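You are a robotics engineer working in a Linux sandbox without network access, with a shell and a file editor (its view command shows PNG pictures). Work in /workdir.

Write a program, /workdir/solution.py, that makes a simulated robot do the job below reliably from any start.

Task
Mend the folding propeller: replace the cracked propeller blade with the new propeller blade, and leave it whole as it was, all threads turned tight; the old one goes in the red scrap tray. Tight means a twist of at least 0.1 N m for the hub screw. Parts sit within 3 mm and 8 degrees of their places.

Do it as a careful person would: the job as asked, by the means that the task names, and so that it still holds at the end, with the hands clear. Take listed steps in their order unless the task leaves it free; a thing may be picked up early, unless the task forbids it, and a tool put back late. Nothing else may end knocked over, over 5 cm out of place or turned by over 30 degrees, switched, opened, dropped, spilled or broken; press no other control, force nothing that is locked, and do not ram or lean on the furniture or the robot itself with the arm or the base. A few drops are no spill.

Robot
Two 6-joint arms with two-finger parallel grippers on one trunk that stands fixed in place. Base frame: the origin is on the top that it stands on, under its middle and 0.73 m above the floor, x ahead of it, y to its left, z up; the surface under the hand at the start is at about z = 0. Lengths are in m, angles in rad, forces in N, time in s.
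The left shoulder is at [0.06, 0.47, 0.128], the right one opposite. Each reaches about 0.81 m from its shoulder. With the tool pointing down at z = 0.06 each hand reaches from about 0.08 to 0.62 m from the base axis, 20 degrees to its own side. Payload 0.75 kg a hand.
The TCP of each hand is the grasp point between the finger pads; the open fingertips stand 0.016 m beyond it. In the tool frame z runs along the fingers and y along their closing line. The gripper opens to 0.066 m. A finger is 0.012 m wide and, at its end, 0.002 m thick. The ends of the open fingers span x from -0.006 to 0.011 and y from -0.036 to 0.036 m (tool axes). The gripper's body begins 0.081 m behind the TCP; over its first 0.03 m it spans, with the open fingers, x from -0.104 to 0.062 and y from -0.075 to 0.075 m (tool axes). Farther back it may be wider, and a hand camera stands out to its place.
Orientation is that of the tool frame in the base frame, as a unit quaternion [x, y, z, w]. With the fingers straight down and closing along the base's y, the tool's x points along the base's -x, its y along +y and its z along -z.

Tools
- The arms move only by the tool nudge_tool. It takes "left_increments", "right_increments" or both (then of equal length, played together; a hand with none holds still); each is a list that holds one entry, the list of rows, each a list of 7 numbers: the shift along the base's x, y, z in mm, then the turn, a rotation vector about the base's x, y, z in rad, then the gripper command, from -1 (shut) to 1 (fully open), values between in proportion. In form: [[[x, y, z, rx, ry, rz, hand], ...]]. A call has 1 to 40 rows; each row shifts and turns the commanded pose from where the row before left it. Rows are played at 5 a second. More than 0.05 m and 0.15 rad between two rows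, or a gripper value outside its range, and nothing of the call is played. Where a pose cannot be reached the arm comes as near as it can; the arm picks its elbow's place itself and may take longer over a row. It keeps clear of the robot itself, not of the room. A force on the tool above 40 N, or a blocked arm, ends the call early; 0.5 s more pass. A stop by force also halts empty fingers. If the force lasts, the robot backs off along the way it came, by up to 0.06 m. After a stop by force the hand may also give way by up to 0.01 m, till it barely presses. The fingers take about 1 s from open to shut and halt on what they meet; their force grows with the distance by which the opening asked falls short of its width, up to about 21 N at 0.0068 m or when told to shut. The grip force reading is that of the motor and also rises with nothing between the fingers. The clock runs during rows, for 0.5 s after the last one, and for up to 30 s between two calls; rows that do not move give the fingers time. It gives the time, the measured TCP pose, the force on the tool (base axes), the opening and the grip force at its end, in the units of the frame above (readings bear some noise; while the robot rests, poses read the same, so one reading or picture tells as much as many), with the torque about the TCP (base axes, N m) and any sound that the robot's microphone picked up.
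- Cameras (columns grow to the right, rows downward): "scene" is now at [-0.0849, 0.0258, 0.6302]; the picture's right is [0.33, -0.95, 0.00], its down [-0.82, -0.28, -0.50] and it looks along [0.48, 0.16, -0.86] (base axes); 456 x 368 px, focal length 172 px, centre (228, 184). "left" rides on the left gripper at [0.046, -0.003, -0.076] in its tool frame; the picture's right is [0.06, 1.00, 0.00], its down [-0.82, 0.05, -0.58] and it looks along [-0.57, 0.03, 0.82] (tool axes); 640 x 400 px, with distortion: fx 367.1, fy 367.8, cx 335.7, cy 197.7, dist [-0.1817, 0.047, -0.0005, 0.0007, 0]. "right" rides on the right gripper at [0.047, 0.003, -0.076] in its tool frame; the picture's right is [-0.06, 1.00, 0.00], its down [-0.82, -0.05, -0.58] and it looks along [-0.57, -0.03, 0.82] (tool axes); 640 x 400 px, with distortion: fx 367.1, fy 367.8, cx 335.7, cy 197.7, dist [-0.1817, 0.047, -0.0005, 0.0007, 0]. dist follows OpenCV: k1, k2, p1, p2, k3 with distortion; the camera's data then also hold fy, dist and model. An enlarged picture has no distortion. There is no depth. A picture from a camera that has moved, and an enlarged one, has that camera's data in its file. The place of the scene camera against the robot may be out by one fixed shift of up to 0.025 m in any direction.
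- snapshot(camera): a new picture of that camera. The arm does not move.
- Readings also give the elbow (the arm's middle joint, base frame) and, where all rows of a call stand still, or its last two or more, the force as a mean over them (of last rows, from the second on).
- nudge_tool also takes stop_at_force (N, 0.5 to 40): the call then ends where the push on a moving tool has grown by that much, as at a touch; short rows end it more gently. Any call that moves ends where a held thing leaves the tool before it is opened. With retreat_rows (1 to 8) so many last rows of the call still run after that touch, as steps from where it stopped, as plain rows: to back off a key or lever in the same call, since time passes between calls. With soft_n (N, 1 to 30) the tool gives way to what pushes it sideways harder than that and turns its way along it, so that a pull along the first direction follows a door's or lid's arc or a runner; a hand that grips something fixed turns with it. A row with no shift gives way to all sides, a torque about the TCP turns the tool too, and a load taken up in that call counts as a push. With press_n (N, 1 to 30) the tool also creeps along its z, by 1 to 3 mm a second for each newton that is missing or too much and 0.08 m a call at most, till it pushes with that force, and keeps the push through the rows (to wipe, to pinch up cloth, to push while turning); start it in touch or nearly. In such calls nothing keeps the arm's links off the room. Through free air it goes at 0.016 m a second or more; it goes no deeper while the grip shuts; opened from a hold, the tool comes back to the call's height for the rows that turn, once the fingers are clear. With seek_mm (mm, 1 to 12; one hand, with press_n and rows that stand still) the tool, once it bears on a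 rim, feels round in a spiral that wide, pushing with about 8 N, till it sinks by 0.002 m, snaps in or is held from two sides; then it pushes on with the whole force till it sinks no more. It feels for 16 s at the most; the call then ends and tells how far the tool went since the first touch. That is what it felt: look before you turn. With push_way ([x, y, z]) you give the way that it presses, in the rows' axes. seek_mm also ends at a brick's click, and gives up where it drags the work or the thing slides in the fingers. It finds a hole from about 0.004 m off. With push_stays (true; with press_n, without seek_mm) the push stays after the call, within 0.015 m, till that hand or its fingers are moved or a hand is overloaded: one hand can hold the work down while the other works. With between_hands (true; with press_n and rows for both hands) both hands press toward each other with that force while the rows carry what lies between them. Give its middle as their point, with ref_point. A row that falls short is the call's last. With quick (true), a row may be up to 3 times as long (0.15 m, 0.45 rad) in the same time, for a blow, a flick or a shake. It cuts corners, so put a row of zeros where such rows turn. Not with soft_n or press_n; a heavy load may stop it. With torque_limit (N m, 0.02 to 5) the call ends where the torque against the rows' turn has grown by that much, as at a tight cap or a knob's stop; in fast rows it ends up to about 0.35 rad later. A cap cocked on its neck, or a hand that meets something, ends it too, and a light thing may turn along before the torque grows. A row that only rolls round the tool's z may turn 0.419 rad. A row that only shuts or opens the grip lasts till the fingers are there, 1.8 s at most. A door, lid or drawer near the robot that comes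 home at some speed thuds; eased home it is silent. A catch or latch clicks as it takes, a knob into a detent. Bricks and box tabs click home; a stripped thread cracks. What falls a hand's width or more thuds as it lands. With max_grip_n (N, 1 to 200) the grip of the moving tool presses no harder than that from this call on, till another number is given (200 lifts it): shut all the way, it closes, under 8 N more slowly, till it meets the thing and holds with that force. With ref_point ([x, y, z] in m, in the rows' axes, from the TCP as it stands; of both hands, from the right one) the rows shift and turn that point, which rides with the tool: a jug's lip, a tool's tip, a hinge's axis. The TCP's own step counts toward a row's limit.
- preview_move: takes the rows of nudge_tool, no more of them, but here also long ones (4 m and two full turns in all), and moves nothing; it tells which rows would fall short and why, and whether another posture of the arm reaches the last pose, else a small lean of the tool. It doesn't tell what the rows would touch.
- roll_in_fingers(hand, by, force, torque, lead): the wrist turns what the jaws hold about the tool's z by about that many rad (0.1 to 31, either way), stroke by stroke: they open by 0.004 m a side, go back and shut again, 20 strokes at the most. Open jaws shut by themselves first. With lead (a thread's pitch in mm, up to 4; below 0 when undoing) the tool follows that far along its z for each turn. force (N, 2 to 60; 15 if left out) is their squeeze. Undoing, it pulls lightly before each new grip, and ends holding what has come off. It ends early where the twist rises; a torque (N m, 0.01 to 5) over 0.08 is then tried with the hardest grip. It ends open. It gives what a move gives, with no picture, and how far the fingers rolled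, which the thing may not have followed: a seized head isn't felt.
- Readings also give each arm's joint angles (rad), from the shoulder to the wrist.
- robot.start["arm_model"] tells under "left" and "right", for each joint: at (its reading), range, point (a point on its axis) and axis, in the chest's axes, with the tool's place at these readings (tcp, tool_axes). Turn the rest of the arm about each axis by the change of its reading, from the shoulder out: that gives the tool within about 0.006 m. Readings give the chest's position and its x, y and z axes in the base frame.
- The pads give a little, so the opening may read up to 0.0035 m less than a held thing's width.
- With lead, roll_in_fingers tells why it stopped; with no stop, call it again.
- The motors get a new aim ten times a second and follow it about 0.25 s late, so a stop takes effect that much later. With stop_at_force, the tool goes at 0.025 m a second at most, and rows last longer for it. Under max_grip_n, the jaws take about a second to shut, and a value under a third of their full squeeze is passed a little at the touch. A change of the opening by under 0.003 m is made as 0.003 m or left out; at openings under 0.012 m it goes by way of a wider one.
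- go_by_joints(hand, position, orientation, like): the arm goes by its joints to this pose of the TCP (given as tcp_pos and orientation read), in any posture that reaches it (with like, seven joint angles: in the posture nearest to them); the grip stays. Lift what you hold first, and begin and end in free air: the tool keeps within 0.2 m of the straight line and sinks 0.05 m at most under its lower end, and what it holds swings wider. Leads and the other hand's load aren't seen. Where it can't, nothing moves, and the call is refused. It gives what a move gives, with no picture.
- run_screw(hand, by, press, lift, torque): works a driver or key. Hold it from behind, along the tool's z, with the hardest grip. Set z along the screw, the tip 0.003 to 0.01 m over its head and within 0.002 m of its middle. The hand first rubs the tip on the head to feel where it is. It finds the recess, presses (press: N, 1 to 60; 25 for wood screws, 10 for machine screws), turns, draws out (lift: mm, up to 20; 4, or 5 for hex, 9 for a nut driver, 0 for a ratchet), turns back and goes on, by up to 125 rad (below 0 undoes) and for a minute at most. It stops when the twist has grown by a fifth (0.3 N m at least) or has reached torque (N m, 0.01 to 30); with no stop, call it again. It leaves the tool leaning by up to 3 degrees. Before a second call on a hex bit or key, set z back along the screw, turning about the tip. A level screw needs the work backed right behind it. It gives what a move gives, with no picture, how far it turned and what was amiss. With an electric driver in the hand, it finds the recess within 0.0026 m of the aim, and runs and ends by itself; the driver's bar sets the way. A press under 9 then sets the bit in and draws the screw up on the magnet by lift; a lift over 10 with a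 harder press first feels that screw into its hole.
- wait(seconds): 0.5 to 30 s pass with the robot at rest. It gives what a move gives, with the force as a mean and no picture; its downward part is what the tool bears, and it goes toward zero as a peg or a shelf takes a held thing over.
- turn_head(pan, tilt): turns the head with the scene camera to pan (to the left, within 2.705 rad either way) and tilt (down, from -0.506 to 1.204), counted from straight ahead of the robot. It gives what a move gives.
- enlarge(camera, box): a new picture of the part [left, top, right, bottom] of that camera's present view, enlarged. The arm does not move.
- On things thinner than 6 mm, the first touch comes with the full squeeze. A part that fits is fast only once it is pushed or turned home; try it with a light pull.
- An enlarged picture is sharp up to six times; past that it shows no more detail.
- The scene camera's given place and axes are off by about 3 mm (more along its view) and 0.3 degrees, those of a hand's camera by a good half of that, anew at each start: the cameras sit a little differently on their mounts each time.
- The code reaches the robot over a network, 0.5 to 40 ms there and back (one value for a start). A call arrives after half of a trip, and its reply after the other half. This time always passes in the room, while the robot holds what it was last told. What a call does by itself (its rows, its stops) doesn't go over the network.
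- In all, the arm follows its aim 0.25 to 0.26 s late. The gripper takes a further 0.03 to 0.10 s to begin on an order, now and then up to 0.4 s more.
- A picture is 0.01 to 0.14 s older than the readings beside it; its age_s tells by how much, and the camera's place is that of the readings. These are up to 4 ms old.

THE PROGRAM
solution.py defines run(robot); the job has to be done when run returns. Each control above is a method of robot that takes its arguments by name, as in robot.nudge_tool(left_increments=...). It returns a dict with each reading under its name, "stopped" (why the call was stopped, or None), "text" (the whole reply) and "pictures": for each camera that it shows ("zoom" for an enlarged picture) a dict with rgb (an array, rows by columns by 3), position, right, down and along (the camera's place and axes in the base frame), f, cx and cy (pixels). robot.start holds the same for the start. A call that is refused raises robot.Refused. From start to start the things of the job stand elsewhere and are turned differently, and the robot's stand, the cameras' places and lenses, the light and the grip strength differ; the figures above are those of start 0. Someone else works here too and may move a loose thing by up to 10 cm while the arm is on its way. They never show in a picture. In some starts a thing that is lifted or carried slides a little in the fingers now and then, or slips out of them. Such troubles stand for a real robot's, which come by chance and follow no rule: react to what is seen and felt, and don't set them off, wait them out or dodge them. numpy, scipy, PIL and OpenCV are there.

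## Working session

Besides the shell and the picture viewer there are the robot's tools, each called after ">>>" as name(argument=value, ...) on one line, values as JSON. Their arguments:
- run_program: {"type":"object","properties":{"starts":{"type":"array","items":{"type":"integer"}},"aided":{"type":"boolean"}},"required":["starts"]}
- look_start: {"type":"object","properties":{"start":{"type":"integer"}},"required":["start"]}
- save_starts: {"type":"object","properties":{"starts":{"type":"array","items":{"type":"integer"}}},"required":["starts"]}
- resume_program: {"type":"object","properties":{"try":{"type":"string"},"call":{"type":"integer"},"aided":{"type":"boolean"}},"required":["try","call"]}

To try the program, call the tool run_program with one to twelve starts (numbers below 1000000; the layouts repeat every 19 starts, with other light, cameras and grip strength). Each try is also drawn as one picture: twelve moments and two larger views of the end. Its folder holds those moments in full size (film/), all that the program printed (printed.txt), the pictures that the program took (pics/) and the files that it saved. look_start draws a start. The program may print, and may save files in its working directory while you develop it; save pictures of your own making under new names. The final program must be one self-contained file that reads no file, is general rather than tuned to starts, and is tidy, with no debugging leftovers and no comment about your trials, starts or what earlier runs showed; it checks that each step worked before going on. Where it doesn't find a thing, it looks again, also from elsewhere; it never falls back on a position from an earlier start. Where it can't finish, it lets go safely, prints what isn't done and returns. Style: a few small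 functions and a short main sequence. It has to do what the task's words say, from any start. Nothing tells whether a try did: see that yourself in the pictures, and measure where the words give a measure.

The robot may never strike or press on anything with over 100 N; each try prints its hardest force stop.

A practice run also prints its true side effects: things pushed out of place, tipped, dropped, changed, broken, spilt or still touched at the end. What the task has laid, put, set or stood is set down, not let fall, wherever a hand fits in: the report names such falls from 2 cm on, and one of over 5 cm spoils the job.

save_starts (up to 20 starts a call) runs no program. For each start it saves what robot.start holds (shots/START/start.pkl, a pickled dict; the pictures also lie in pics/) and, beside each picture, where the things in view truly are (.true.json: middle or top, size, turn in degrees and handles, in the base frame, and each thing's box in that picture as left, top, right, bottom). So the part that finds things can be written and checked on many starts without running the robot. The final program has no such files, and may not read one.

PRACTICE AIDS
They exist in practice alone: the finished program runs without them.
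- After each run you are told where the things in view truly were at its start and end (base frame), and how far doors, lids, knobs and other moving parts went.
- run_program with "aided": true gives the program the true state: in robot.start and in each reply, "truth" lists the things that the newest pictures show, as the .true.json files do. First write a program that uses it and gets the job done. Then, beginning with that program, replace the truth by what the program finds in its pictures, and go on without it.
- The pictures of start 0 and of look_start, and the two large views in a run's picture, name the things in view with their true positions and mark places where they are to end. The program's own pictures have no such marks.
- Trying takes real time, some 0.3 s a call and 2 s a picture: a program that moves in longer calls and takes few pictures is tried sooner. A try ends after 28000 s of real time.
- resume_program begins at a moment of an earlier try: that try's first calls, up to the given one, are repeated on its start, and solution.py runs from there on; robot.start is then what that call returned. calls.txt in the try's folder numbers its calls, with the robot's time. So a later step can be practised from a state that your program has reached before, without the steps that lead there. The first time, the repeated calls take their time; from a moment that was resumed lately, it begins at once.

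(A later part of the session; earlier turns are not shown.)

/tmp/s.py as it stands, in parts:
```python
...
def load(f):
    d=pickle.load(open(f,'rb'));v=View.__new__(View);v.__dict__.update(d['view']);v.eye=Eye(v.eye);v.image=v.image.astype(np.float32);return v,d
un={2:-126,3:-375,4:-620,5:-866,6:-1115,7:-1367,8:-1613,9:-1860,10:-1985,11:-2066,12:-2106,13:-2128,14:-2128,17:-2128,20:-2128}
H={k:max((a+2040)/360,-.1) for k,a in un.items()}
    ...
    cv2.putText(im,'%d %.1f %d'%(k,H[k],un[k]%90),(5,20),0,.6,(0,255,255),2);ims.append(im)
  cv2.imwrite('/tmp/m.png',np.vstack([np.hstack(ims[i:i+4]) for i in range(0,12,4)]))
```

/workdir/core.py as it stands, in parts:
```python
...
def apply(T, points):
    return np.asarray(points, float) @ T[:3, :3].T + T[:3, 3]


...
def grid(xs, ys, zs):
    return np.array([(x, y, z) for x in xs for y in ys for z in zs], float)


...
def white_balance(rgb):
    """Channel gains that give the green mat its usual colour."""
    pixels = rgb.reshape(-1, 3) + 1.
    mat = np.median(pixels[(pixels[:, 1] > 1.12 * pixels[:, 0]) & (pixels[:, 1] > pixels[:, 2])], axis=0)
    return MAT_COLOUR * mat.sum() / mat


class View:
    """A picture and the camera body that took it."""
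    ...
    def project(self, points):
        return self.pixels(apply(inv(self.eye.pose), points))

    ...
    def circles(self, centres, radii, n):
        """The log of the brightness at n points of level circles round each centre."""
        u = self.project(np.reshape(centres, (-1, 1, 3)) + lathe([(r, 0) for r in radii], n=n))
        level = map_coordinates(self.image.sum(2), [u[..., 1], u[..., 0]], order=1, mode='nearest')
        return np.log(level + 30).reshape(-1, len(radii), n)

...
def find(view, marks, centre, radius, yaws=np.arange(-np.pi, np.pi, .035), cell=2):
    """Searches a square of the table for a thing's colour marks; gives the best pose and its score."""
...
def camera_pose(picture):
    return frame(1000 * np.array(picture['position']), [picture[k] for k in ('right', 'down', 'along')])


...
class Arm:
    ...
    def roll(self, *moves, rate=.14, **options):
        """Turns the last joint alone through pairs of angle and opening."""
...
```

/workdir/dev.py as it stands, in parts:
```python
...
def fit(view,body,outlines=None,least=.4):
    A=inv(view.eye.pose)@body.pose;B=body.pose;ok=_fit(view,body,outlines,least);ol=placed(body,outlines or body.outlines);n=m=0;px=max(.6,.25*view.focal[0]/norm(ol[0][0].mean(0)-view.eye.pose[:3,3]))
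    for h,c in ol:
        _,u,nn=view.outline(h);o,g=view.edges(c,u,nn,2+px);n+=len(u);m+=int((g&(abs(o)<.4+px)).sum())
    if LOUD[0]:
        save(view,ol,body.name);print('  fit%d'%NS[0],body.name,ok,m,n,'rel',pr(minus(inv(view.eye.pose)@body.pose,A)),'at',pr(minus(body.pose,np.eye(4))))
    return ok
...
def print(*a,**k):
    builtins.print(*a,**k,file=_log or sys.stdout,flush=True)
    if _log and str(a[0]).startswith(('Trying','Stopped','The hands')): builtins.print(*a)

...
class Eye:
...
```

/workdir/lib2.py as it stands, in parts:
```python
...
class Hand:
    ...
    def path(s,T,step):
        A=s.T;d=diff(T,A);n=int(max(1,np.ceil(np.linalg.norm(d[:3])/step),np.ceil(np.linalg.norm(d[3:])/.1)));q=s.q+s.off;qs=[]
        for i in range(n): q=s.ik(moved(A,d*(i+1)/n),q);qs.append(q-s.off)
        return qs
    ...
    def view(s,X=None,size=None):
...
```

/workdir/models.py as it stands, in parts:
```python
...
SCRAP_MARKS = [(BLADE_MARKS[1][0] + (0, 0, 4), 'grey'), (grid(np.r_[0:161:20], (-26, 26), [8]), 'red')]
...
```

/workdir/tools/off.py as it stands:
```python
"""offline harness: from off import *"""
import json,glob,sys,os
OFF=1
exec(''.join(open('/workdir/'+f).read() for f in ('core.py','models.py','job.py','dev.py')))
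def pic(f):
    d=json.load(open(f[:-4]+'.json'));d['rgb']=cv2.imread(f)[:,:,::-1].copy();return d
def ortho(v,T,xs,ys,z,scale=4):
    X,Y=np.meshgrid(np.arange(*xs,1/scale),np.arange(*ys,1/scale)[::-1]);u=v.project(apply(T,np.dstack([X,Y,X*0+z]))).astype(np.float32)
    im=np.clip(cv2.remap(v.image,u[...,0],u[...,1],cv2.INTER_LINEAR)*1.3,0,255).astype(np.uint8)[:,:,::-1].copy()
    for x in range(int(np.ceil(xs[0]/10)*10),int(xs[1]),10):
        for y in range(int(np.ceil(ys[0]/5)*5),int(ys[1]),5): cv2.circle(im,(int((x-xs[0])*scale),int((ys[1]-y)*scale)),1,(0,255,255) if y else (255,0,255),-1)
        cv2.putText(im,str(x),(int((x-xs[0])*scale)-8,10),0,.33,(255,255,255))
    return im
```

>>> run_program(starts=[0,1,2,3,4,5,8,9,15,16], aided=true)

```text
start 0: the program crashed; ended at 105 s after 109 calls; force stops 0; side effects: pr clamp is still touched; picture: runs/083_start0/film.png
truly, at the start (base frame, m): propeller blade middle [0.305, 0.096, 0.067], turned 90.0 degrees; propeller blade middle [0.125, 0.093, 0.005], turned -66.0 degrees; hub plate middle [0.305, 0.0, 0.08], turned -90.0 degrees; spinner cap middle [0.305, 0.0, 0.094], turned -90.0 degrees; cracked propeller blade middle [0.305, -0.096, 0.067], turned -90.0 degrees; scrap top [0.42, 0.22, 0.004], turned -90.0 degrees; red scrap tray middle [0.42, 0.22, 0.011], turned -90.0 degrees; screw block middle [0.43, 0.017, 0.004], turned -120.0 degrees; propeller leaflet middle [0.589, 0.02, 0.133], turned -89.0 degrees; cross screwdriver middle [0.115, -0.178, 0.015], turned 106.0 degrees; gimbal yoke middle [0.57, -0.33, 0.033], turned -92.0 degrees; camera lens middle [0.41, 0.455, 0.015], turned -90.0 degrees; lens cap middle [0.225, 0.455, 0.006], turned -90.0 degrees
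truly, at the end (base frame, m): propeller blade middle [0.305, 0.096, 0.067], turned 90.0 degrees; propeller blade middle [0.125, 0.093, 0.005], turned -66.0 degrees; hub plate middle [0.305, 0.0, 0.08], turned -90.0 degrees; hub screw middle [0.305, -0.018, 0.073], turned 28.0 degrees; spinner cap middle [0.408, -0.291, 0.018], turned -90.0 degrees; cracked propeller blade middle [0.305, -0.096, 0.067], turned -90.0 degrees; scrap top [0.42, 0.22, 0.004], turned -90.0 degrees; screw block middle [0.43, 0.017, 0.004], turned -120.0 degrees; lens cap middle [0.225, 0.455, 0.006], turned -90.0 degrees; cross screwdriver middle [0.115, -0.178, 0.015], turned 106.0 degrees; camera lens middle [0.41, 0.455, 0.015], turned -90.0 degrees; red scrap tray middle [0.42, 0.22, 0.011], turned -90.0 degrees; propeller leaflet middle [0.589, 0.02, 0.133], turned -89.0 degrees; large silver thumb nut middle [0.225, 0.53, 0.007], turned -90.0 degrees; survey camera middle [0.41, 0.565, 0.022], turned -90.0 degrees; pan motor middle [0.225, 0.605, 0.01], turned -90.0 degrees
Traceback (most recent call last):
  File "solution.py", line 1296, in run
    persist(bench, step, getattr(bench, part))
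    ~~~~~~~^^^^^^^^^^^^^^^^^^^^^^^^^^^^^^^^^^^
  File "solution.py", line 1261, in persist
    return step(bench, thing)
  File "solution.py", line 1192, in remove_plate
    undo(bench, x)
    ~~~~^^^^^^^^^^
  File "solution.py", line 1162, in undo
    for _ in strokes(bench, x, -1):
             ~~~~~~~^^^^^^^^^^^^^^
  File "solution.py", line 1154, in strokes
    print('  s', x, way, 'out %.2f h %.1f sh %.2f' % (bench.screws[x], height, share), 'D' * deep, was[:3].round(1), minus(arm.pose, start)[:3].round(1), TRUE[0])  #D
                                                                                       ~~~~^~~~~~
TypeError: can't multiply sequence by non-int of type 'numpy.bool'

start 1: the program crashed; ended at 96 s after 104 calls; force stops 0; side effects: none; picture: runs/083_start1/film.png
truly, at the start (base frame, m): propeller blade middle [0.355, 0.046, 0.067], turned 90.0 degrees; propeller blade middle [0.194, 0.057, 0.005], turned -133.0 degrees; hub plate middle [0.355, -0.05, 0.08], turned -90.0 degrees; spinner cap middle [0.355, -0.05, 0.094], turned -90.0 degrees; cracked propeller blade middle [0.355, -0.146, 0.067], turned -90.0 degrees; scrap top [0.47, 0.17, 0.004], turned -90.0 degrees; red scrap tray middle [0.47, 0.17, 0.011], turned -90.0 degrees; cross screwdriver middle [0.173, -0.236, 0.015], turned 78.0 degrees; screw block middle [0.423, -0.137, 0.004], turned -96.0 degrees; lens cap middle [0.275, 0.405, 0.006], turned -90.0 degrees; camera lens middle [0.46, 0.405, 0.015], turned -90.0 degrees; propeller leaflet middle [0.639, -0.084, 0.133], turned -91.0 degrees; large silver thumb nut middle [0.275, 0.48, 0.007], turned -90.0 degrees
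truly, at the end (base frame, m): propeller blade middle [0.355, 0.046, 0.067], turned 90.0 degrees; propeller blade middle [0.194, 0.057, 0.005], turned -133.0 degrees; hub plate middle [0.355, -0.05, 0.08], turned -90.0 degrees; hub screw middle [0.355, -0.068, 0.073], turned 33.0 degrees; spinner cap middle [0.432, -0.345, 0.018], turned -90.0 degrees; cracked propeller blade middle [0.355, -0.146, 0.067], turned -90.0 degrees; scrap top [0.47, 0.17, 0.004], turned -90.0 degrees; screw block middle [0.423, -0.137, 0.004], turned -96.0 degrees; lens cap middle [0.275, 0.405, 0.006], turned -90.0 degrees; large silver thumb nut middle [0.275, 0.48, 0.007], turned -90.0 degrees; cross screwdriver middle [0.173, -0.236, 0.015], turned 78.0 degrees; camera lens middle [0.46, 0.405, 0.015], turned -90.0 degrees; propeller leaflet middle [0.639, -0.084, 0.133], turned -91.0 degrees; red scrap tray middle [0.47, 0.17, 0.011], turned -90.0 degrees; pan motor middle [0.275, 0.555, 0.01], turned -90.0 degrees; survey camera middle [0.46, 0.515, 0.022], turned -90.0 degrees
Traceback (most recent call last):
  File "solution.py", line 1296, in run
    persist(bench, step, getattr(bench, part))
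    ~~~~~~~^^^^^^^^^^^^^^^^^^^^^^^^^^^^^^^^^^^
  File "solution.py", line 1261, in persist
    return step(bench, thing)
  File "solution.py", line 1192, in remove_plate
    undo(bench, x)
    ~~~~^^^^^^^^^^
  File "solution.py", line 1162, in undo
    for _ in strokes(bench, x, -1):
             ~~~~~~~^^^^^^^^^^^^^^
  File "solution.py", line 1154, in strokes
    print('  s', x, way, 'out %.2f h %.1f sh %.2f' % (bench.screws[x], height, share), 'D' * deep, was[:3].round(1), minus(arm.pose, start)[:3].round(1), TRUE[0])  #D
                                                                                       ~~~~^~~~~~
TypeError: can't multiply sequence by non-int of type 'numpy.bool'

start 2: the program crashed; ended at 98 s after 105 calls; force stops 0; side effects: none; picture: runs/083_start2/film.png
truly, at the start (base frame, m): propeller blade middle [0.355, 0.046, 0.067], turned 90.0 degrees; propeller blade middle [0.185, 0.082, 0.005], turned 171.0 degrees; hub plate middle [0.355, -0.05, 0.08], turned -90.0 degrees; spinner cap middle [0.355, -0.05, 0.094], turned -90.0 degrees; cracked propeller blade middle [0.355, -0.146, 0.067], turned -90.0 degrees; scrap top [0.47, 0.17, 0.004], turned -90.0 degrees; red scrap tray middle [0.47, 0.17, 0.011], turned -90.0 degrees; cross screwdriver middle [0.377, -0.308, 0.015], turned 45.0 degrees; screw block middle [0.455, -0.158, 0.004], turned -113.0 degrees; propeller leaflet middle [0.626, -0.075, 0.133], turned -90.0 degrees; lens cap middle [0.275, 0.405, 0.006], turned -90.0 degrees; camera lens middle [0.46, 0.405, 0.015], turned -90.0 degrees
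truly, at the end (base frame, m): propeller blade middle [0.355, 0.046, 0.067], turned 90.0 degrees; propeller blade middle [0.185, 0.082, 0.005], turned 171.0 degrees; hub plate middle [0.355, -0.05, 0.08], turned -90.0 degrees; hub screw middle [0.355, -0.068, 0.073], turned 31.0 degrees; spinner cap middle [0.432, -0.388, 0.018], turned -89.0 degrees; cracked propeller blade middle [0.355, -0.146, 0.067], turned -90.0 degrees; scrap top [0.47, 0.17, 0.004], turned -90.0 degrees; screw block middle [0.455, -0.158, 0.004], turned -113.0 degrees; lens cap middle [0.275, 0.405, 0.006], turned -90.0 degrees; cross screwdriver middle [0.377, -0.308, 0.015], turned 45.0 degrees; large silver thumb nut middle [0.275, 0.48, 0.007], turned -90.0 degrees; propeller leaflet middle [0.626, -0.075, 0.133], turned -90.0 degrees; camera lens middle [0.46, 0.405, 0.015], turned -90.0 degrees; red scrap tray middle [0.47, 0.17, 0.011], turned -90.0 degrees; survey camera middle [0.46, 0.515, 0.022], turned -90.0 degrees; pan motor middle [0.275, 0.555, 0.01], turned -90.0 degrees
Traceback (most recent call last):
  File "solution.py", line 1296, in run
    persist(bench, step, getattr(bench, part))
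    ~~~~~~~^^^^^^^^^^^^^^^^^^^^^^^^^^^^^^^^^^^
  File "solution.py", line 1261, in persist
    return step(bench, thing)
  File "solution.py", line 1192, in remove_plate
    undo(bench, x)
    ~~~~^^^^^^^^^^
  File "solution.py", line 1162, in undo
    for _ in strokes(bench, x, -1):
             ~~~~~~~^^^^^^^^^^^^^^
  File "solution.py", line 1154, in strokes
    print('  s', x, way, 'out %.2f h %.1f sh %.2f' % (bench.screws[x], height, share), 'D' * deep, was[:3].round(1), minus(arm.pose, start)[:3].round(1), TRUE[0])  #D
                                                                                       ~~~~^~~~~~
TypeError: can't multiply sequence by non-int of type 'numpy.bool'

start 3: the program crashed; ended at 100 s after 104 calls; force stops 0; side effects: none; picture: runs/083_start3/film.png
truly, at the start (base frame, m): propeller blade middle [0.255, 0.046, 0.067], turned 90.0 degrees; propeller blade middle [0.19, 0.233, 0.005], turned -125.0 degrees; hub plate middle [0.255, -0.05, 0.08], turned -90.0 degrees; spinner cap middle [0.255, -0.05, 0.094], turned -90.0 degrees; cracked propeller blade middle [0.255, -0.146, 0.067], turned -90.0 degrees; scrap top [0.347, 0.028, 0.004], turned -89.0 degrees; propeller leaflet middle [0.519, 0.016, 0.133], turned -92.0 degrees; red scrap tray middle [0.347, 0.028, 0.011], turned -89.0 degrees; screw block middle [0.347, -0.211, 0.004], turned -62.0 degrees; cross screwdriver middle [0.115, -0.156, 0.015], turned 61.0 degrees; camera lens middle [0.36, 0.405, 0.015], turned -90.0 degrees; gimbal yoke middle [0.52, -0.38, 0.033], turned -92.0 degrees; lens cap middle [0.175, 0.405, 0.006], turned -90.0 degrees
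truly, at the end (base frame, m): propeller blade middle [0.255, 0.046, 0.067], turned 90.0 degrees; propeller blade middle [0.19, 0.233, 0.005], turned -125.0 degrees; hub plate middle [0.255, -0.05, 0.08], turned -90.0 degrees; hub screw middle [0.255, -0.068, 0.073], turned 35.0 degrees; spinner cap middle [0.404, -0.297, 0.018], turned -89.0 degrees; cracked propeller blade middle [0.255, -0.146, 0.067], turned -90.0 degrees; scrap top [0.347, 0.028, 0.004], turned -89.0 degrees; red scrap tray middle [0.347, 0.028, 0.011], turned -89.0 degrees; screw block middle [0.347, -0.211, 0.004], turned -62.0 degrees; cross screwdriver middle [0.115, -0.156, 0.015], turned 61.0 degrees; camera lens middle [0.36, 0.405, 0.015], turned -90.0 degrees; lens cap middle [0.175, 0.405, 0.006], turned -90.0 degrees; propeller leaflet middle [0.519, 0.016, 0.133], turned -92.0 degrees; survey camera middle [0.36, 0.515, 0.022], turned -90.0 degrees; large silver thumb nut middle [0.175, 0.48, 0.007], turned -90.0 degrees; pan motor middle [0.175, 0.555, 0.01], turned -90.0 degrees
Traceback (most recent call last):
  File "solution.py", line 1296, in run
    persist(bench, step, getattr(bench, part))
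    ~~~~~~~^^^^^^^^^^^^^^^^^^^^^^^^^^^^^^^^^^^
  File "solution.py", line 1261, in persist
    return step(bench, thing)
  File "solution.py", line 1192, in remove_plate
    undo(bench, x)
    ~~~~^^^^^^^^^^
  File "solution.py", line 1162, in undo
    for _ in strokes(bench, x, -1):
             ~~~~~~~^^^^^^^^^^^^^^
  File "solution.py", line 1154, in strokes
    print('  s', x, way, 'out %.2f h %.1f sh %.2f' % (bench.screws[x], height, share), 'D' * deep, was[:3].round(1), minus(arm.pose, start)[:3].round(1), TRUE[0])  #D
                                                                                       ~~~~^~~~~~
TypeError: can't multiply sequence by non-int of type 'numpy.bool'

start 4: the program crashed; ended at 94 s after 103 calls; force stops 0; side effects: none; picture: runs/083_start4/film.png
truly, at the start (base frame, m): propeller blade middle [0.355, -0.054, 0.067], turned 90.0 degrees; propeller blade middle [0.162, -0.085, 0.005], turned -46.0 degrees; hub plate middle [0.355, -0.15, 0.08], turned -90.0 degrees; spinner cap middle [0.355, -0.15, 0.094], turned -90.0 degrees; cracked propeller blade middle [0.355, -0.246, 0.067], turned -90.0 degrees; scrap top [0.47, 0.07, 0.004], turned -90.0 degrees; red scrap tray middle [0.47, 0.07, 0.011], turned -90.0 degrees; cross screwdriver middle [0.269, -0.349, 0.015], turned 114.0 degrees; lens cap middle [0.275, 0.305, 0.006], turned -90.0 degrees; camera lens middle [0.46, 0.305, 0.015], turned -90.0 degrees; propeller leaflet middle [0.635, -0.139, 0.133], turned -92.0 degrees; screw block middle [0.462, -0.307, 0.004], turned -124.0 degrees; large silver thumb nut middle [0.275, 0.38, 0.007], turned -90.0 degrees
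truly, at the end (base frame, m): propeller blade middle [0.355, -0.054, 0.067], turned 90.0 degrees; propeller blade middle [0.162, -0.085, 0.005], turned -46.0 degrees; hub plate middle [0.355, -0.15, 0.08], turned -90.0 degrees; hub screw middle [0.355, -0.168, 0.073], turned 28.0 degrees; spinner cap middle [0.395, -0.435, 0.018], turned -90.0 degrees; cracked propeller blade middle [0.355, -0.246, 0.067], turned -90.0 degrees; scrap top [0.47, 0.07, 0.004], turned -90.0 degrees; screw block middle [0.462, -0.307, 0.004], turned -124.0 degrees; lens cap middle [0.275, 0.305, 0.006], turned -90.0 degrees; large silver thumb nut middle [0.275, 0.38, 0.007], turned -90.0 degrees; cross screwdriver middle [0.269, -0.349, 0.015], turned 114.0 degrees; pan motor middle [0.275, 0.455, 0.01], turned -90.0 degrees; camera lens middle [0.46, 0.305, 0.015], turned -90.0 degrees; propeller leaflet middle [0.635, -0.139, 0.133], turned -92.0 degrees; survey camera middle [0.46, 0.415, 0.022], turned -90.0 degrees; red scrap tray middle [0.47, 0.07, 0.011], turned -90.0 degrees
Traceback (most recent call last):
  File "solution.py", line 1296, in run
    persist(bench, step, getattr(bench, part))
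    ~~~~~~~^^^^^^^^^^^^^^^^^^^^^^^^^^^^^^^^^^^
  File "solution.py", line 1261, in persist
    return step(bench, thing)
  File "solution.py", line 1192, in remove_plate
    undo(bench, x)
    ~~~~^^^^^^^^^^
  File "solution.py", line 1162, in undo
    for _ in strokes(bench, x, -1):
             ~~~~~~~^^^^^^^^^^^^^^
  File "solution.py", line 1154, in strokes
    print('  s', x, way, 'out %.2f h %.1f sh %.2f' % (bench.screws[x], height, share), 'D' * deep, was[:3].round(1), minus(arm.pose, start)[:3].round(1), TRUE[0])  #D
                                                                                       ~~~~^~~~~~
TypeError: can't multiply sequence by non-int of type 'numpy.bool'

start 5: the program crashed; ended at 98 s after 104 calls; force stops 0; side effects: none; picture: runs/083_start5/film.png
truly, at the start (base frame, m): propeller blade middle [0.305, 0.046, 0.067], turned 90.0 degrees; propeller blade middle [0.061, 0.144, 0.005], turned 33.0 degrees; hub plate middle [0.305, -0.05, 0.08], turned -90.0 degrees; spinner cap middle [0.305, -0.05, 0.094], turned -90.0 degrees; cracked propeller blade middle [0.305, -0.146, 0.067], turned -90.0 degrees; scrap top [0.42, 0.17, 0.004], turned -90.0 degrees; screw block middle [0.402, -0.201, 0.004], turned -113.0 degrees; red scrap tray middle [0.42, 0.17, 0.011], turned -90.0 degrees; cross screwdriver middle [0.134, -0.133, 0.015], turned 118.0 degrees; propeller leaflet middle [0.594, -0.029, 0.133], turned -90.0 degrees; camera lens middle [0.41, 0.405, 0.015], turned -90.0 degrees; lens cap middle [0.225, 0.405, 0.006], turned -90.0 degrees; gimbal yoke middle [0.57, -0.38, 0.033], turned -92.0 degrees; large silver thumb nut middle [0.225, 0.48, 0.007], turned -90.0 degrees
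truly, at the end (base frame, m): propeller blade middle [0.305, 0.046, 0.067], turned 90.0 degrees; propeller blade middle [0.061, 0.144, 0.005], turned 33.0 degrees; hub plate middle [0.305, -0.05, 0.08], turned -90.0 degrees; hub screw middle [0.305, -0.068, 0.073], turned 33.0 degrees; spinner cap middle [0.419, -0.349, 0.018], turned -90.0 degrees; cracked propeller blade middle [0.305, -0.146, 0.067], turned -90.0 degrees; scrap top [0.42, 0.17, 0.004], turned -90.0 degrees; screw block middle [0.402, -0.201, 0.004], turned -113.0 degrees; cross screwdriver middle [0.134, -0.133, 0.015], turned 118.0 degrees; lens cap middle [0.225, 0.405, 0.006], turned -90.0 degrees; camera lens middle [0.41, 0.405, 0.015], turned -90.0 degrees; large silver thumb nut middle [0.225, 0.48, 0.007], turned -90.0 degrees; red scrap tray middle [0.42, 0.17, 0.011], turned -90.0 degrees; propeller leaflet middle [0.594, -0.029, 0.133], turned -90.0 degrees; survey camera middle [0.41, 0.515, 0.022], turned -90.0 degrees; pan motor middle [0.225, 0.555, 0.01], turned -90.0 degrees
Traceback (most recent call last):
  File "solution.py", line 1296, in run
    persist(bench, step, getattr(bench, part))
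    ~~~~~~~^^^^^^^^^^^^^^^^^^^^^^^^^^^^^^^^^^^
  File "solution.py", line 1261, in persist
    return step(bench, thing)
  File "solution.py", line 1192, in remove_plate
    undo(bench, x)
    ~~~~^^^^^^^^^^
  File "solution.py", line 1162, in undo
    for _ in strokes(bench, x, -1):
             ~~~~~~~^^^^^^^^^^^^^^
  File "solution.py", line 1154, in strokes
    print('  s', x, way, 'out %.2f h %.1f sh %.2f' % (bench.screws[x], height, share), 'D' * deep, was[:3].round(1), minus(arm.pose, start)[:3].round(1), TRUE[0])  #D
                                                                                       ~~~~^~~~~~
TypeError: can't multiply sequence by non-int of type 'numpy.bool'

start 8: the program crashed; ended at 99 s after 105 calls; force stops 0; side effects: pr clamp is still touched; pr screw1 is still touched; picture: runs/083_start8/film.png
truly, at the start (base frame, m): propeller blade middle [0.355, 0.046, 0.067], turned 90.0 degrees; propeller blade middle [0.191, 0.049, 0.005], turned -26.0 degrees; hub plate middle [0.355, -0.05, 0.08], turned -90.0 degrees; spinner cap middle [0.355, -0.05, 0.094], turned -90.0 degrees; cracked propeller blade middle [0.355, -0.146, 0.067], turned -90.0 degrees; scrap top [0.47, 0.17, 0.004], turned -90.0 degrees; red scrap tray middle [0.47, 0.17, 0.011], turned -90.0 degrees; screw block middle [0.462, -0.112, 0.004], turned -117.0 degrees; cross screwdriver middle [0.165, -0.235, 0.015], turned 67.0 degrees; lens cap middle [0.275, 0.405, 0.006], turned -90.0 degrees; propeller leaflet middle [0.63, -0.029, 0.133], turned -93.0 degrees; camera lens middle [0.46, 0.405, 0.015], turned -90.0 degrees; large silver thumb nut middle [0.275, 0.48, 0.007], turned -90.0 degrees
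truly, at the end (base frame, m): propeller blade middle [0.355, 0.046, 0.067], turned 90.0 degrees; propeller blade middle [0.191, 0.049, 0.005], turned -26.0 degrees; hub plate middle [0.355, -0.05, 0.08], turned -90.0 degrees; hub screw middle [0.355, -0.068, 0.073], turned 29.0 degrees; spinner cap middle [0.422, -0.351, 0.018], turned -90.0 degrees; cracked propeller blade middle [0.355, -0.146, 0.067], turned -90.0 degrees; scrap top [0.47, 0.17, 0.004], turned -90.0 degrees; screw block middle [0.462, -0.112, 0.004], turned -117.0 degrees; lens cap middle [0.275, 0.405, 0.006], turned -90.0 degrees; large silver thumb nut middle [0.275, 0.48, 0.007], turned -90.0 degrees; propeller leaflet middle [0.63, -0.029, 0.133], turned -93.0 degrees; camera lens middle [0.46, 0.405, 0.015], turned -90.0 degrees; cross screwdriver middle [0.165, -0.235, 0.015], turned 67.0 degrees; red scrap tray middle [0.47, 0.17, 0.011], turned -90.0 degrees; pan motor middle [0.275, 0.555, 0.01], turned -90.0 degrees; survey camera middle [0.46, 0.515, 0.022], turned -90.0 degrees
Traceback (most recent call last):
  File "solution.py", line 1296, in run
    persist(bench, step, getattr(bench, part))
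    ~~~~~~~^^^^^^^^^^^^^^^^^^^^^^^^^^^^^^^^^^^
  File "solution.py", line 1261, in persist
    return step(bench, thing)
  File "solution.py", line 1192, in remove_plate
    undo(bench, x)
    ~~~~^^^^^^^^^^
  File "solution.py", line 1162, in undo
    for _ in strokes(bench, x, -1):
             ~~~~~~~^^^^^^^^^^^^^^
  File "solution.py", line 1154, in strokes
    print('  s', x, way, 'out %.2f h %.1f sh %.2f' % (bench.screws[x], height, share), 'D' * deep, was[:3].round(1), minus(arm.pose, start)[:3].round(1), TRUE[0])  #D
                                                                                       ~~~~^~~~~~
TypeError: can't multiply sequence by non-int of type 'numpy.bool'

start 9: the program crashed; ended at 101 s after 105 calls; force stops 0; side effects: pr clamp is still touched; picture: runs/083_start9/film.png
truly, at the start (base frame, m): propeller blade middle [0.255, 0.046, 0.067], turned 90.0 degrees; propeller blade middle [0.164, 0.031, 0.005], turned -69.0 degrees; spinner cap middle [0.255, -0.05, 0.094], turned -90.0 degrees; cracked propeller blade middle [0.255, -0.146, 0.067], turned -90.0 degrees; scrap top [0.37, 0.17, 0.004], turned -90.0 degrees; red scrap tray middle [0.37, 0.17, 0.011], turned -90.0 degrees; screw block middle [0.382, -0.201, 0.004], turned -83.0 degrees; propeller leaflet middle [0.531, -0.024, 0.133], turned -87.0 degrees; cross screwdriver middle [0.037, -0.174, 0.015], turned 102.0 degrees; gimbal yoke middle [0.52, -0.38, 0.033], turned -92.0 degrees; camera lens middle [0.36, 0.405, 0.015], turned -90.0 degrees; lens cap middle [0.175, 0.405, 0.006], turned -90.0 degrees
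truly, at the end (base frame, m): propeller blade middle [0.255, 0.046, 0.067], turned 90.0 degrees; propeller blade middle [0.164, 0.031, 0.005], turned -69.0 degrees; hub plate middle [0.255, -0.05, 0.08], turned -90.0 degrees; hub screw middle [0.255, -0.068, 0.073], turned 34.0 degrees; spinner cap middle [0.399, -0.301, 0.018], turned -90.0 degrees; cracked propeller blade middle [0.255, -0.146, 0.067], turned -90.0 degrees; scrap top [0.37, 0.17, 0.004], turned -90.0 degrees; screw block middle [0.382, -0.201, 0.004], turned -83.0 degrees; camera lens middle [0.36, 0.405, 0.015], turned -90.0 degrees; cross screwdriver middle [0.037, -0.174, 0.015], turned 102.0 degrees; lens cap middle [0.175, 0.405, 0.006], turned -90.0 degrees; propeller leaflet middle [0.531, -0.024, 0.133], turned -87.0 degrees; red scrap tray middle [0.37, 0.17, 0.011], turned -90.0 degrees; survey camera middle [0.36, 0.515, 0.022], turned -90.0 degrees; large silver thumb nut middle [0.175, 0.48, 0.007], turned -90.0 degrees; pan motor middle [0.175, 0.555, 0.01], turned -90.0 degrees
Traceback (most recent call last):
  File "solution.py", line 1296, in run
    persist(bench, step, getattr(bench, part))
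    ~~~~~~~^^^^^^^^^^^^^^^^^^^^^^^^^^^^^^^^^^^
  File "solution.py", line 1261, in persist
    return step(bench, thing)
  File "solution.py", line 1192, in remove_plate
    undo(bench, x)
    ~~~~^^^^^^^^^^
  File "solution.py", line 1162, in undo
    for _ in strokes(bench, x, -1):
             ~~~~~~~^^^^^^^^^^^^^^
  File "solution.py", line 1154, in strokes
    print('  s', x, way, 'out %.2f h %.1f sh %.2f' % (bench.screws[x], height, share), 'D' * deep, was[:3].round(1), minus(arm.pose, start)[:3].round(1), TRUE[0])  #D
                                                                                       ~~~~^~~~~~
TypeError: can't multiply sequence by non-int of type 'numpy.bool'

start 15: the program crashed; ended at 103 s after 106 calls; force stops 0; side effects: none; picture: runs/083_start15/film.png
truly, at the start (base frame, m): propeller blade middle [0.305, -0.004, 0.067], turned 90.0 degrees; propeller blade middle [0.129, 0.074, 0.005], turned -79.0 degrees; hub plate middle [0.305, -0.1, 0.08], turned -90.0 degrees; spinner cap middle [0.305, -0.1, 0.094], turned -90.0 degrees; cracked propeller blade middle [0.305, -0.196, 0.067], turned -90.0 degrees; scrap top [0.42, 0.12, 0.004], turned -90.0 degrees; red scrap tray middle [0.42, 0.12, 0.011], turned -90.0 degrees; screw block middle [0.419, -0.137, 0.004], turned -107.0 degrees; cross screwdriver middle [0.123, -0.203, 0.015], turned 111.0 degrees; propeller leaflet middle [0.578, -0.121, 0.133], turned -90.0 degrees; camera lens middle [0.41, 0.355, 0.015], turned -90.0 degrees; lens cap middle [0.225, 0.355, 0.006], turned -90.0 degrees; large silver thumb nut middle [0.225, 0.43, 0.007], turned -90.0 degrees; gimbal yoke middle [0.57, -0.43, 0.033], turned -92.0 degrees; survey camera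 middle [0.41, 0.465, 0.022], turned -90.0 degrees
truly, at the end (base frame, m): propeller blade middle [0.305, -0.004, 0.067], turned 90.0 degrees; propeller blade middle [0.129, 0.074, 0.005], turned -79.0 degrees; hub plate middle [0.305, -0.1, 0.08], turned -90.0 degrees; hub screw middle [0.305, -0.118, 0.073], turned 29.0 degrees; spinner cap middle [0.415, -0.353, 0.018], turned -96.0 degrees; cracked propeller blade middle [0.305, -0.196, 0.067], turned -90.0 degrees; scrap top [0.42, 0.12, 0.004], turned -90.0 degrees; screw block middle [0.419, -0.137, 0.004], turned -107.0 degrees; cross screwdriver middle [0.123, -0.203, 0.015], turned 111.0 degrees; lens cap middle [0.225, 0.355, 0.006], turned -90.0 degrees; camera lens middle [0.41, 0.355, 0.015], turned -90.0 degrees; large silver thumb nut middle [0.225, 0.43, 0.007], turned -90.0 degrees; propeller leaflet middle [0.578, -0.121, 0.133], turned -90.0 degrees; survey camera middle [0.41, 0.465, 0.022], turned -90.0 degrees; red scrap tray middle [0.42, 0.12, 0.011], turned -90.0 degrees; pan motor middle [0.225, 0.505, 0.01], turned -90.0 degrees
Traceback (most recent call last):
  File "solution.py", line 1296, in run
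    persist(bench, step, getattr(bench, part))
    ~~~~~~~^^^^^^^^^^^^^^^^^^^^^^^^^^^^^^^^^^^
  File "solution.py", line 1261, in persist
    return step(bench, thing)
  File "solution.py", line 1192, in remove_plate
    undo(bench, x)
    ~~~~^^^^^^^^^^
  File "solution.py", line 1162, in undo
    for _ in strokes(bench, x, -1):
             ~~~~~~~^^^^^^^^^^^^^^
  File "solution.py", line 1154, in strokes
    print('  s', x, way, 'out %.2f h %.1f sh %.2f' % (bench.screws[x], height, share), 'D' * deep, was[:3].round(1), minus(arm.pose, start)[:3].round(1), TRUE[0])  #D
                                                                                       ~~~~^~~~~~
TypeError: can't multiply sequence by non-int of type 'numpy.bool'

start 16: the program crashed; ended at 100 s after 106 calls; force stops 0; side effects: none; picture: runs/083_start16/film.png
truly, at the start (base frame, m): propeller blade middle [0.355, 0.046, 0.067], turned 90.0 degrees; propeller blade middle [0.175, 0.003, 0.005], turned -171.0 degrees; hub plate middle [0.355, -0.05, 0.08], turned -90.0 degrees; spinner cap middle [0.355, -0.05, 0.094], turned -90.0 degrees; cracked propeller blade middle [0.355, -0.146, 0.067], turned -90.0 degrees; scrap top [0.424, 0.05, 0.004], turned -90.0 degrees; screw block middle [0.433, -0.214, 0.004], turned -109.0 degrees; cross screwdriver middle [0.229, -0.258, 0.015], turned 85.0 degrees; red scrap tray middle [0.424, 0.05, 0.011], turned -90.0 degrees; gimbal yoke middle [0.62, -0.38, 0.033], turned -92.0 degrees; propeller leaflet middle [0.626, 0.082, 0.133], turned -86.0 degrees; lens cap middle [0.275, 0.405, 0.006], turned -90.0 degrees
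truly, at the end (base frame, m): propeller blade middle [0.355, 0.046, 0.067], turned 90.0 degrees; propeller blade middle [0.175, 0.003, 0.005], turned -171.0 degrees; hub plate middle [0.355, -0.05, 0.08], turned -90.0 degrees; hub screw middle [0.355, -0.068, 0.073], turned 32.0 degrees; spinner cap middle [0.427, -0.373, 0.018], turned -90.0 degrees; cracked propeller blade middle [0.355, -0.146, 0.067], turned -90.0 degrees; scrap top [0.424, 0.05, 0.004], turned -90.0 degrees; red scrap tray middle [0.424, 0.05, 0.011], turned -90.0 degrees; screw block middle [0.433, -0.214, 0.004], turned -109.0 degrees; lens cap middle [0.275, 0.405, 0.006], turned -90.0 degrees; cross screwdriver middle [0.229, -0.258, 0.015], turned 85.0 degrees; large silver thumb nut middle [0.275, 0.48, 0.007], turned -90.0 degrees; camera lens middle [0.46, 0.405, 0.015], turned -90.0 degrees; propeller leaflet middle [0.626, 0.082, 0.133], turned -86.0 degrees; pan motor middle [0.275, 0.555, 0.01], turned -90.0 degrees; survey camera middle [0.46, 0.515, 0.022], turned -90.0 degrees
Traceback (most recent call last):
  File "solution.py", line 1296, in run
    persist(bench, step, getattr(bench, part))
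    ~~~~~~~^^^^^^^^^^^^^^^^^^^^^^^^^^^^^^^^^^^
  File "solution.py", line 1261, in persist
    return step(bench, thing)
  File "solution.py", line 1192, in remove_plate
    undo(bench, x)
    ~~~~^^^^^^^^^^
  File "solution.py", line 1162, in undo
    for _ in strokes(bench, x, -1):
             ~~~~~~~^^^^^^^^^^^^^^
  File "solution.py", line 1154, in strokes
    print('  s', x, way, 'out %.2f h %.1f sh %.2f' % (bench.screws[x], height, share), 'D' * deep, was[:3].round(1), minus(arm.pose, start)[:3].round(1), TRUE[0])  #D
                                                                                       ~~~~^~~~~~
TypeError: can't multiply sequence by non-int of type 'numpy.bool'
```

```bash
cd /workdir && sed -i "s/'D' \* deep/'D' * int(deep)/" job.py && cat >> dev.py <<'EOF'
import traceback
_run=run
def run(robot):
    try: (globals().get('main') or _run)(robot)
    except Exception as e:
        print(traceback.format_exc());builtins.print('CRASH',repr(e)[:150])
EOF
./mk; cat > lg <<'EOF'
#!/bin/bash
# lg RUN START [pattern]
grep -v '^  fit.*True' /workdir/runs/$1_start$2/log.txt | grep -E "${3:-.}" | tr -s ' ' | cut -c1-${W:-150}
EOF
chmod +x lg; ./lg 083 15 | head -30; ls runs/070_start10/pics/*scene*.png runs/070_start10/pics/*zoom*.png | tail -0; python - <<'EOF'
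import json,glob
for f in sorted(glob.glob('/workdir/runs/070_start10/pics/*.json')):
    d=json.load(open(f))
    if d['position'][2]>.55: print(f[-14:],int(d['f']),end='; ')
EOF
```

```text
===== survey 3.0
 TRUTH ('cracked', [(305, -196, 67, -90, 0)]) ('blade', [(305, -4, 67, 90, 0), (129, 74, 5, -79, 0), (305, -196, 67, -90, 0)]) ('hub plate', [(305, -1
locate propeller jig 0.99 [308. -90. 0. 0. 0. 0.5]
locate scrap tray 1.00 [424. 128. 0. 0. 0. 92.7]
locate new blade 0.98 [116. 158. 0. 0. 0. -77.7]
cracks [0.79 0.03]
===== remove_cap 38.9
 TRUTH ('cracked', [(305, -196, 67, -90, 0)]) ('blade', [(305, -4, 67, 90, 0), (129, 74, 5, -79, 0), (305, -196, 67, -90, 0)]) ('hub plate', [(305, -1
carry spinner cap right [ 0. 0. 33. 0. 0. 0.] to [ 420. -350. 0. 0. 0. 0.]
at r t54 [-0. 0. 1. 0.2 -0.1 -0. ] F [2. 2.6 0.4] gap 40.0 
shut r t55 [-1.1 0.8 1. 0.2 0. 0. ] F [-2.9 -5.2 -0.3] gap 27.4 
 !! right t58.2 pop
up r t58 [-0.2 -0.3 0.8 0.1 -0.1 0. ] F [3.7 5.6 1.2] gap 27.4 pop
in hand spinner cap [-0.9 -0.1 1.1 0.2 -0.5 0.1] gap 27.1 [(416, -353, 49, -96, 0)]
set r t67 [-1.7 -0.2 -1. -0.1 0.1 -0.1] F [-2.9 0.4 -2.2] gap 27.1 
===== remove_plate 73.2
 TRUTH ('cracked', [(305, -196, 67, -90, 0)]) ('blade', [(305, -4, 67, 90, 0), (129, 74, 5, -79, 0), (305, -196, 67, -90, 0)]) ('hub plate', [(305, -1
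 s -18 -1 out 0.20 h -0.0 sh 1.16 D [-0.1 -0.1 2.3] [0.1 1.3 3.3] T z0 -33 e-1 y0.0 w0.12
000_scene.json 187; 018_scene.json 187; /026_zoom.json 361; /027_zoom.json 856; /028_zoom.json 1126; /029_zoom.json 1126; /030_zoom.json 367; /031_zoom.json 941; /032_zoom.json 813; 073_scene.json 187; 222_scene.json 187; 252_scene.json 187; /255_zoom.json 367; 316_scene.json 187; /319_zoom.json 367; 
```

```bash
cd /workdir && cat > /tmp/s3.py <<'EOF'
import sys;sys.path.insert(0,'/tmp')
from s import *
ims=[]
for f in sorted(glob.glob('/workdir/runs/083_*/d001.pkl')):
    v,d=load(f);c=apply(d['plate'],d['best'])
    n,face=v.circles(c,(3.1,3.8),120)[0];w=np.tanh(np.abs(n-face)/.15)@np.exp(4j*np.arange(120)*np.pi/60)
    X,Y=np.meshgrid(np.arange(-6.5,6.5,.05),np.arange(-6.5,6.5,.05)[::-1]);u=v.project(c+np.dstack([X,Y,X*0])).astype(np.float32)
    im=cv2.remap(v.image,u[...,0],u[...,1],cv2.INTER_LINEAR);im=np.clip(im*230/np.percentile(im,99),0,255).astype(np.uint8)[:,:,::-1].copy()
    for r in (3.1,3.8):
        for a in np.arange(24)*np.pi/12: cv2.circle(im,(int(130+20*r*np.cos(a)),int(130+20*r*np.sin(a))),1,(0,255,255),-1)
    cv2.putText(im,'%s h%.1f T%d a%.0f'%(f[24:26],d['best'][2]-8,d['truth'][0][3],np.degrees(np.angle(w)/4)),(5,20),0,.6,(0,255,255),2);ims.append(im)
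cv2.imwrite('/tmp/m.png',np.vstack([np.hstack(ims[i:i+5]) for i in range(0,10,5)]))
v=View(pic('/workdir/runs/070_start10/pics/319_zoom.png'),Eye(None),white_balance(pic('/workdir/runs/070_start10/pics/319_zoom.png')['rgb']));v.eye=Eye(camera_pose(pic('/workdir/runs/070_start10/pics/319_zoom.png')))
print(find(v,SCRAP_MARKS,(420,120),110))
p=pic('/workdir/runs/070_start10/pics/026_zoom.png');v=View(p,Eye(camera_pose(p)),white_balance(p['rgb']));print(find(v,SCRAP_MARKS,(420,120),110))
EOF
python /tmp/s3.py; grep -h '^  s ' runs/083*/log.txt | cut -c1-100
```

```text
(array([[ -0.031,   1.   ,   0.   , 434.   ],
       [ -1.   ,  -0.031,  -0.   , 198.   ],
       [ -0.   ,   0.   ,   1.   ,   0.   ],
       [  0.   ,   0.   ,   0.   ,   1.   ]]), np.float32(1.0))
(array([[  0.004,   1.   ,   0.   , 490.   ],
       [ -1.   ,   0.004,  -0.   , 174.   ],
       [ -0.   ,   0.   ,   1.   ,   0.   ],
       [  0.   ,   0.   ,   0.   ,   1.   ]]), np.float32(0.6837215))
  s -18 -1 out -0.01 h 0.4 sh -0.03 D [ 1.3 -1.1  1.9] [ 2.3 -0.5  2.1] T z0 -33 e-6 y0.3 w0.10
  s -18 -1 out 0.21 h -0.2 sh 1.19 D [0.4 0.2 2.4] [0.6 1.7 2.9] T z0 -29 e-1 y0.0 w0.15
  s -18 -1 out 0.20 h -0.0 sh 1.16 D [-0.1 -0.1  2.3] [0.1 1.3 3.3] T z0 -33 e-1 y0.0 w0.12
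  s -18 -1 out 0.21 h -0.0 sh 1.20 D [ 0.9 -0.4  2. ] [1.  1.7 2.9] T z0 -30 e0 y0.0 w0.14
  s -18 -1 out 0.34 h 5.8 sh 0.82 D [ 0.6 -0.5  2.3] [0.7 0.8 3.1] T z0 -30 e-42 y1.3 w0.03
  s -18 -1 out -0.03 h 0.7 sh -0.19 D [0.  0.2 1.7] [ 0.6 -0.4  2.3] T z0 -28 e11 y0.6 w0.04
  s -18 -1 out 0.21 h 0.1 sh 1.21 D [ 0.1 -0.1  2.3] [0.7 1.5 2.5] T z0 -33 e-2 y0.1 w0.16
  s -18 -1 out 0.03 h -0.3 sh 0.16 D [ 0.4 -0.4  2.1] [0.4 1.2 2.4] T z0 -29 e4 y-0.1 w0.09
  s -18 -1 out -0.03 h 0.3 sh -0.17 D [0.7 1.3 2.1] [ 2.9 -0.3  2.3] T z0 -29 e1 y0.1 w0.15
  s -18 -1 out 0.02 h -0.5 sh 0.09 D [0.4 1.  2. ] [0.5 1.  2.4] T z0 -29 e4 y-0.2 w0.09
```

View /tmp/m.png

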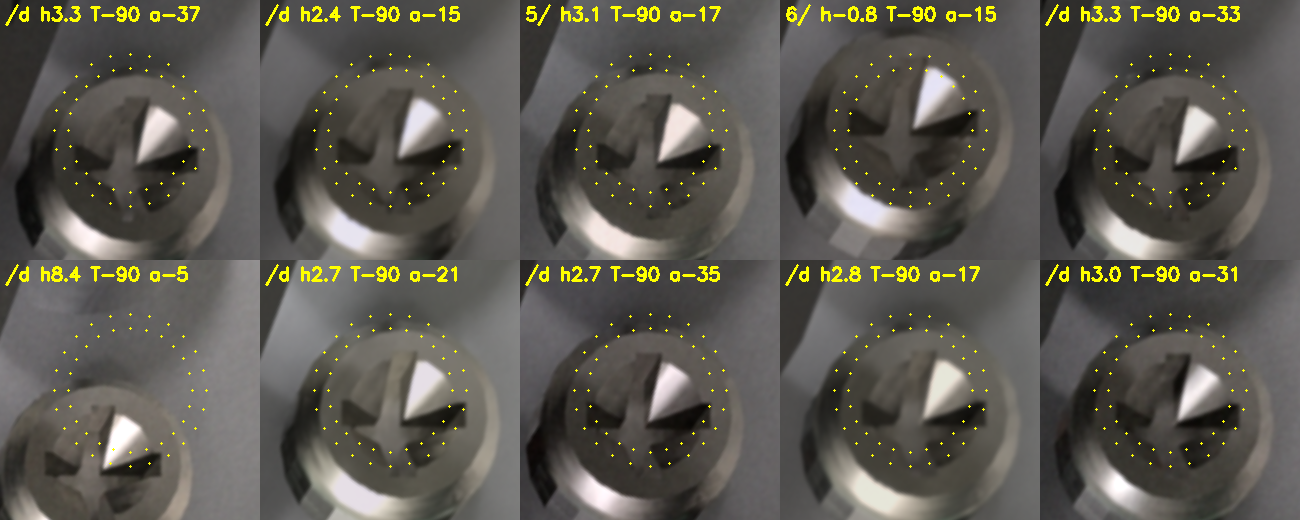

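```bash
cd /workdir && cat > /tmp/s4.py <<'EOF'
import sys;sys.path.insert(0,'/tmp')
from s import *
D=[]
for k in sorted(H):
    v,d=load('/workdir/runs/080_start10/d%03d.pkl'%k);D.append((v,d['plate'],d['screw'][0,3],H[k],un[k]))
for f in sorted(glob.glob('/workdir/runs/083_*/d001.pkl')):
    v,d=load(f);D.append((v,d['plate'],d['x'],0,-90))
def like(view,centres,radii=(2.85,4.25),dl=.15,eps=.03,n=64):
    L=view.circles(centres,[r+s for r in radii for s in(-dl,dl)],n).reshape(-1,len(radii),2,n)
    dr=L[:,:,1]-L[:,:,0];m=L.sum(2)/2;dt=(np.roll(m,1,-1)-np.roll(m,-1,-1))*(dl/(np.array(radii)*2*np.pi/n))[:,None]
    return (dr**2/(dr**2+4*dt**2+eps**2)).mean((1,2))
def ang(view,c,tau,r=(3.1,3.7)):
    a,b=view.circles(c,r,120)[0];w=np.tanh(np.abs(a-b)/tau)@np.exp(4j*np.arange(120)*np.pi/60);return np.degrees(np.angle(w)/4),abs(w)/120
if __name__=='__main__':
  for kw in (dict(),dict(eps=.06),dict(dl=.1,eps=.02),dict(radii=(2.85,4.2)),dict(radii=(2.8,4.3)),dict(radii=(2.9,4.3))):
    E=[]
    for v,P,x,h,a in D:
        C=grid([x],np.arange(-1.5,1.6,.1),np.arange(6,16.5,.15));s=like(v,apply(P,C),**kw);c=C[s.argmax()]
        far=norm((C-c)*[1,1,.7],axis=1)>.8
        E.append([c[2]-8-h,s.max(),s.max()-s[far].max()]+[(ang(v,apply(P,c),t)[0]-a+45)%90-45 for t in(.06,.12,.25)])
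    E=np.array(E);print(kw,'h',E[:,0].min().round(1),E[:,0].max().round(1),'score min %.2f mean %.2f margin min %.2f mean %.2f'%(E[:,1].min(),E[:,1].mean(),E[:,2].min(),E[:,2].mean()),'ang sd',E[:,3:].std(0).round(1),'max',abs(E[:,3:]).max(0).round(0))
EOF
python /tmp/s4.py
```

```text
{} h -0.7 0.6 score min 0.60 mean 0.73 margin min 0.17 mean 0.28 ang sd [2.3 1.8 1.3] max [6. 4. 4.]
{'eps': 0.06} h -0.7 0.6 score min 0.55 mean 0.69 margin min 0.18 mean 0.29 ang sd [2.1 1.6 1.3] max [4. 4. 4.]
{'dl': 0.1, 'eps': 0.02} h -0.7 0.6 score min 0.63 mean 0.75 margin min 0.19 mean 0.30 ang sd [2.1 1.6 1.3] max [5. 4. 4.]
{'radii': (2.85, 4.2)} h -0.7 0.6 score min 0.60 mean 0.72 margin min 0.16 mean 0.27 ang sd [2.1 1.7 1.3] max [5. 4. 4.]
{'radii': (2.8, 4.3)} h -0.8 0.6 score min 0.58 mean 0.73 margin min 0.14 mean 0.27 ang sd [2.3 1.7 1.3] max [6. 4. 4.]
{'radii': (2.9, 4.3)} h -0.9 0.6 score min 0.61 mean 0.74 margin min 0.17 mean 0.28 ang sd [2.3 1.8 1.3] max [5. 4. 4.]
```

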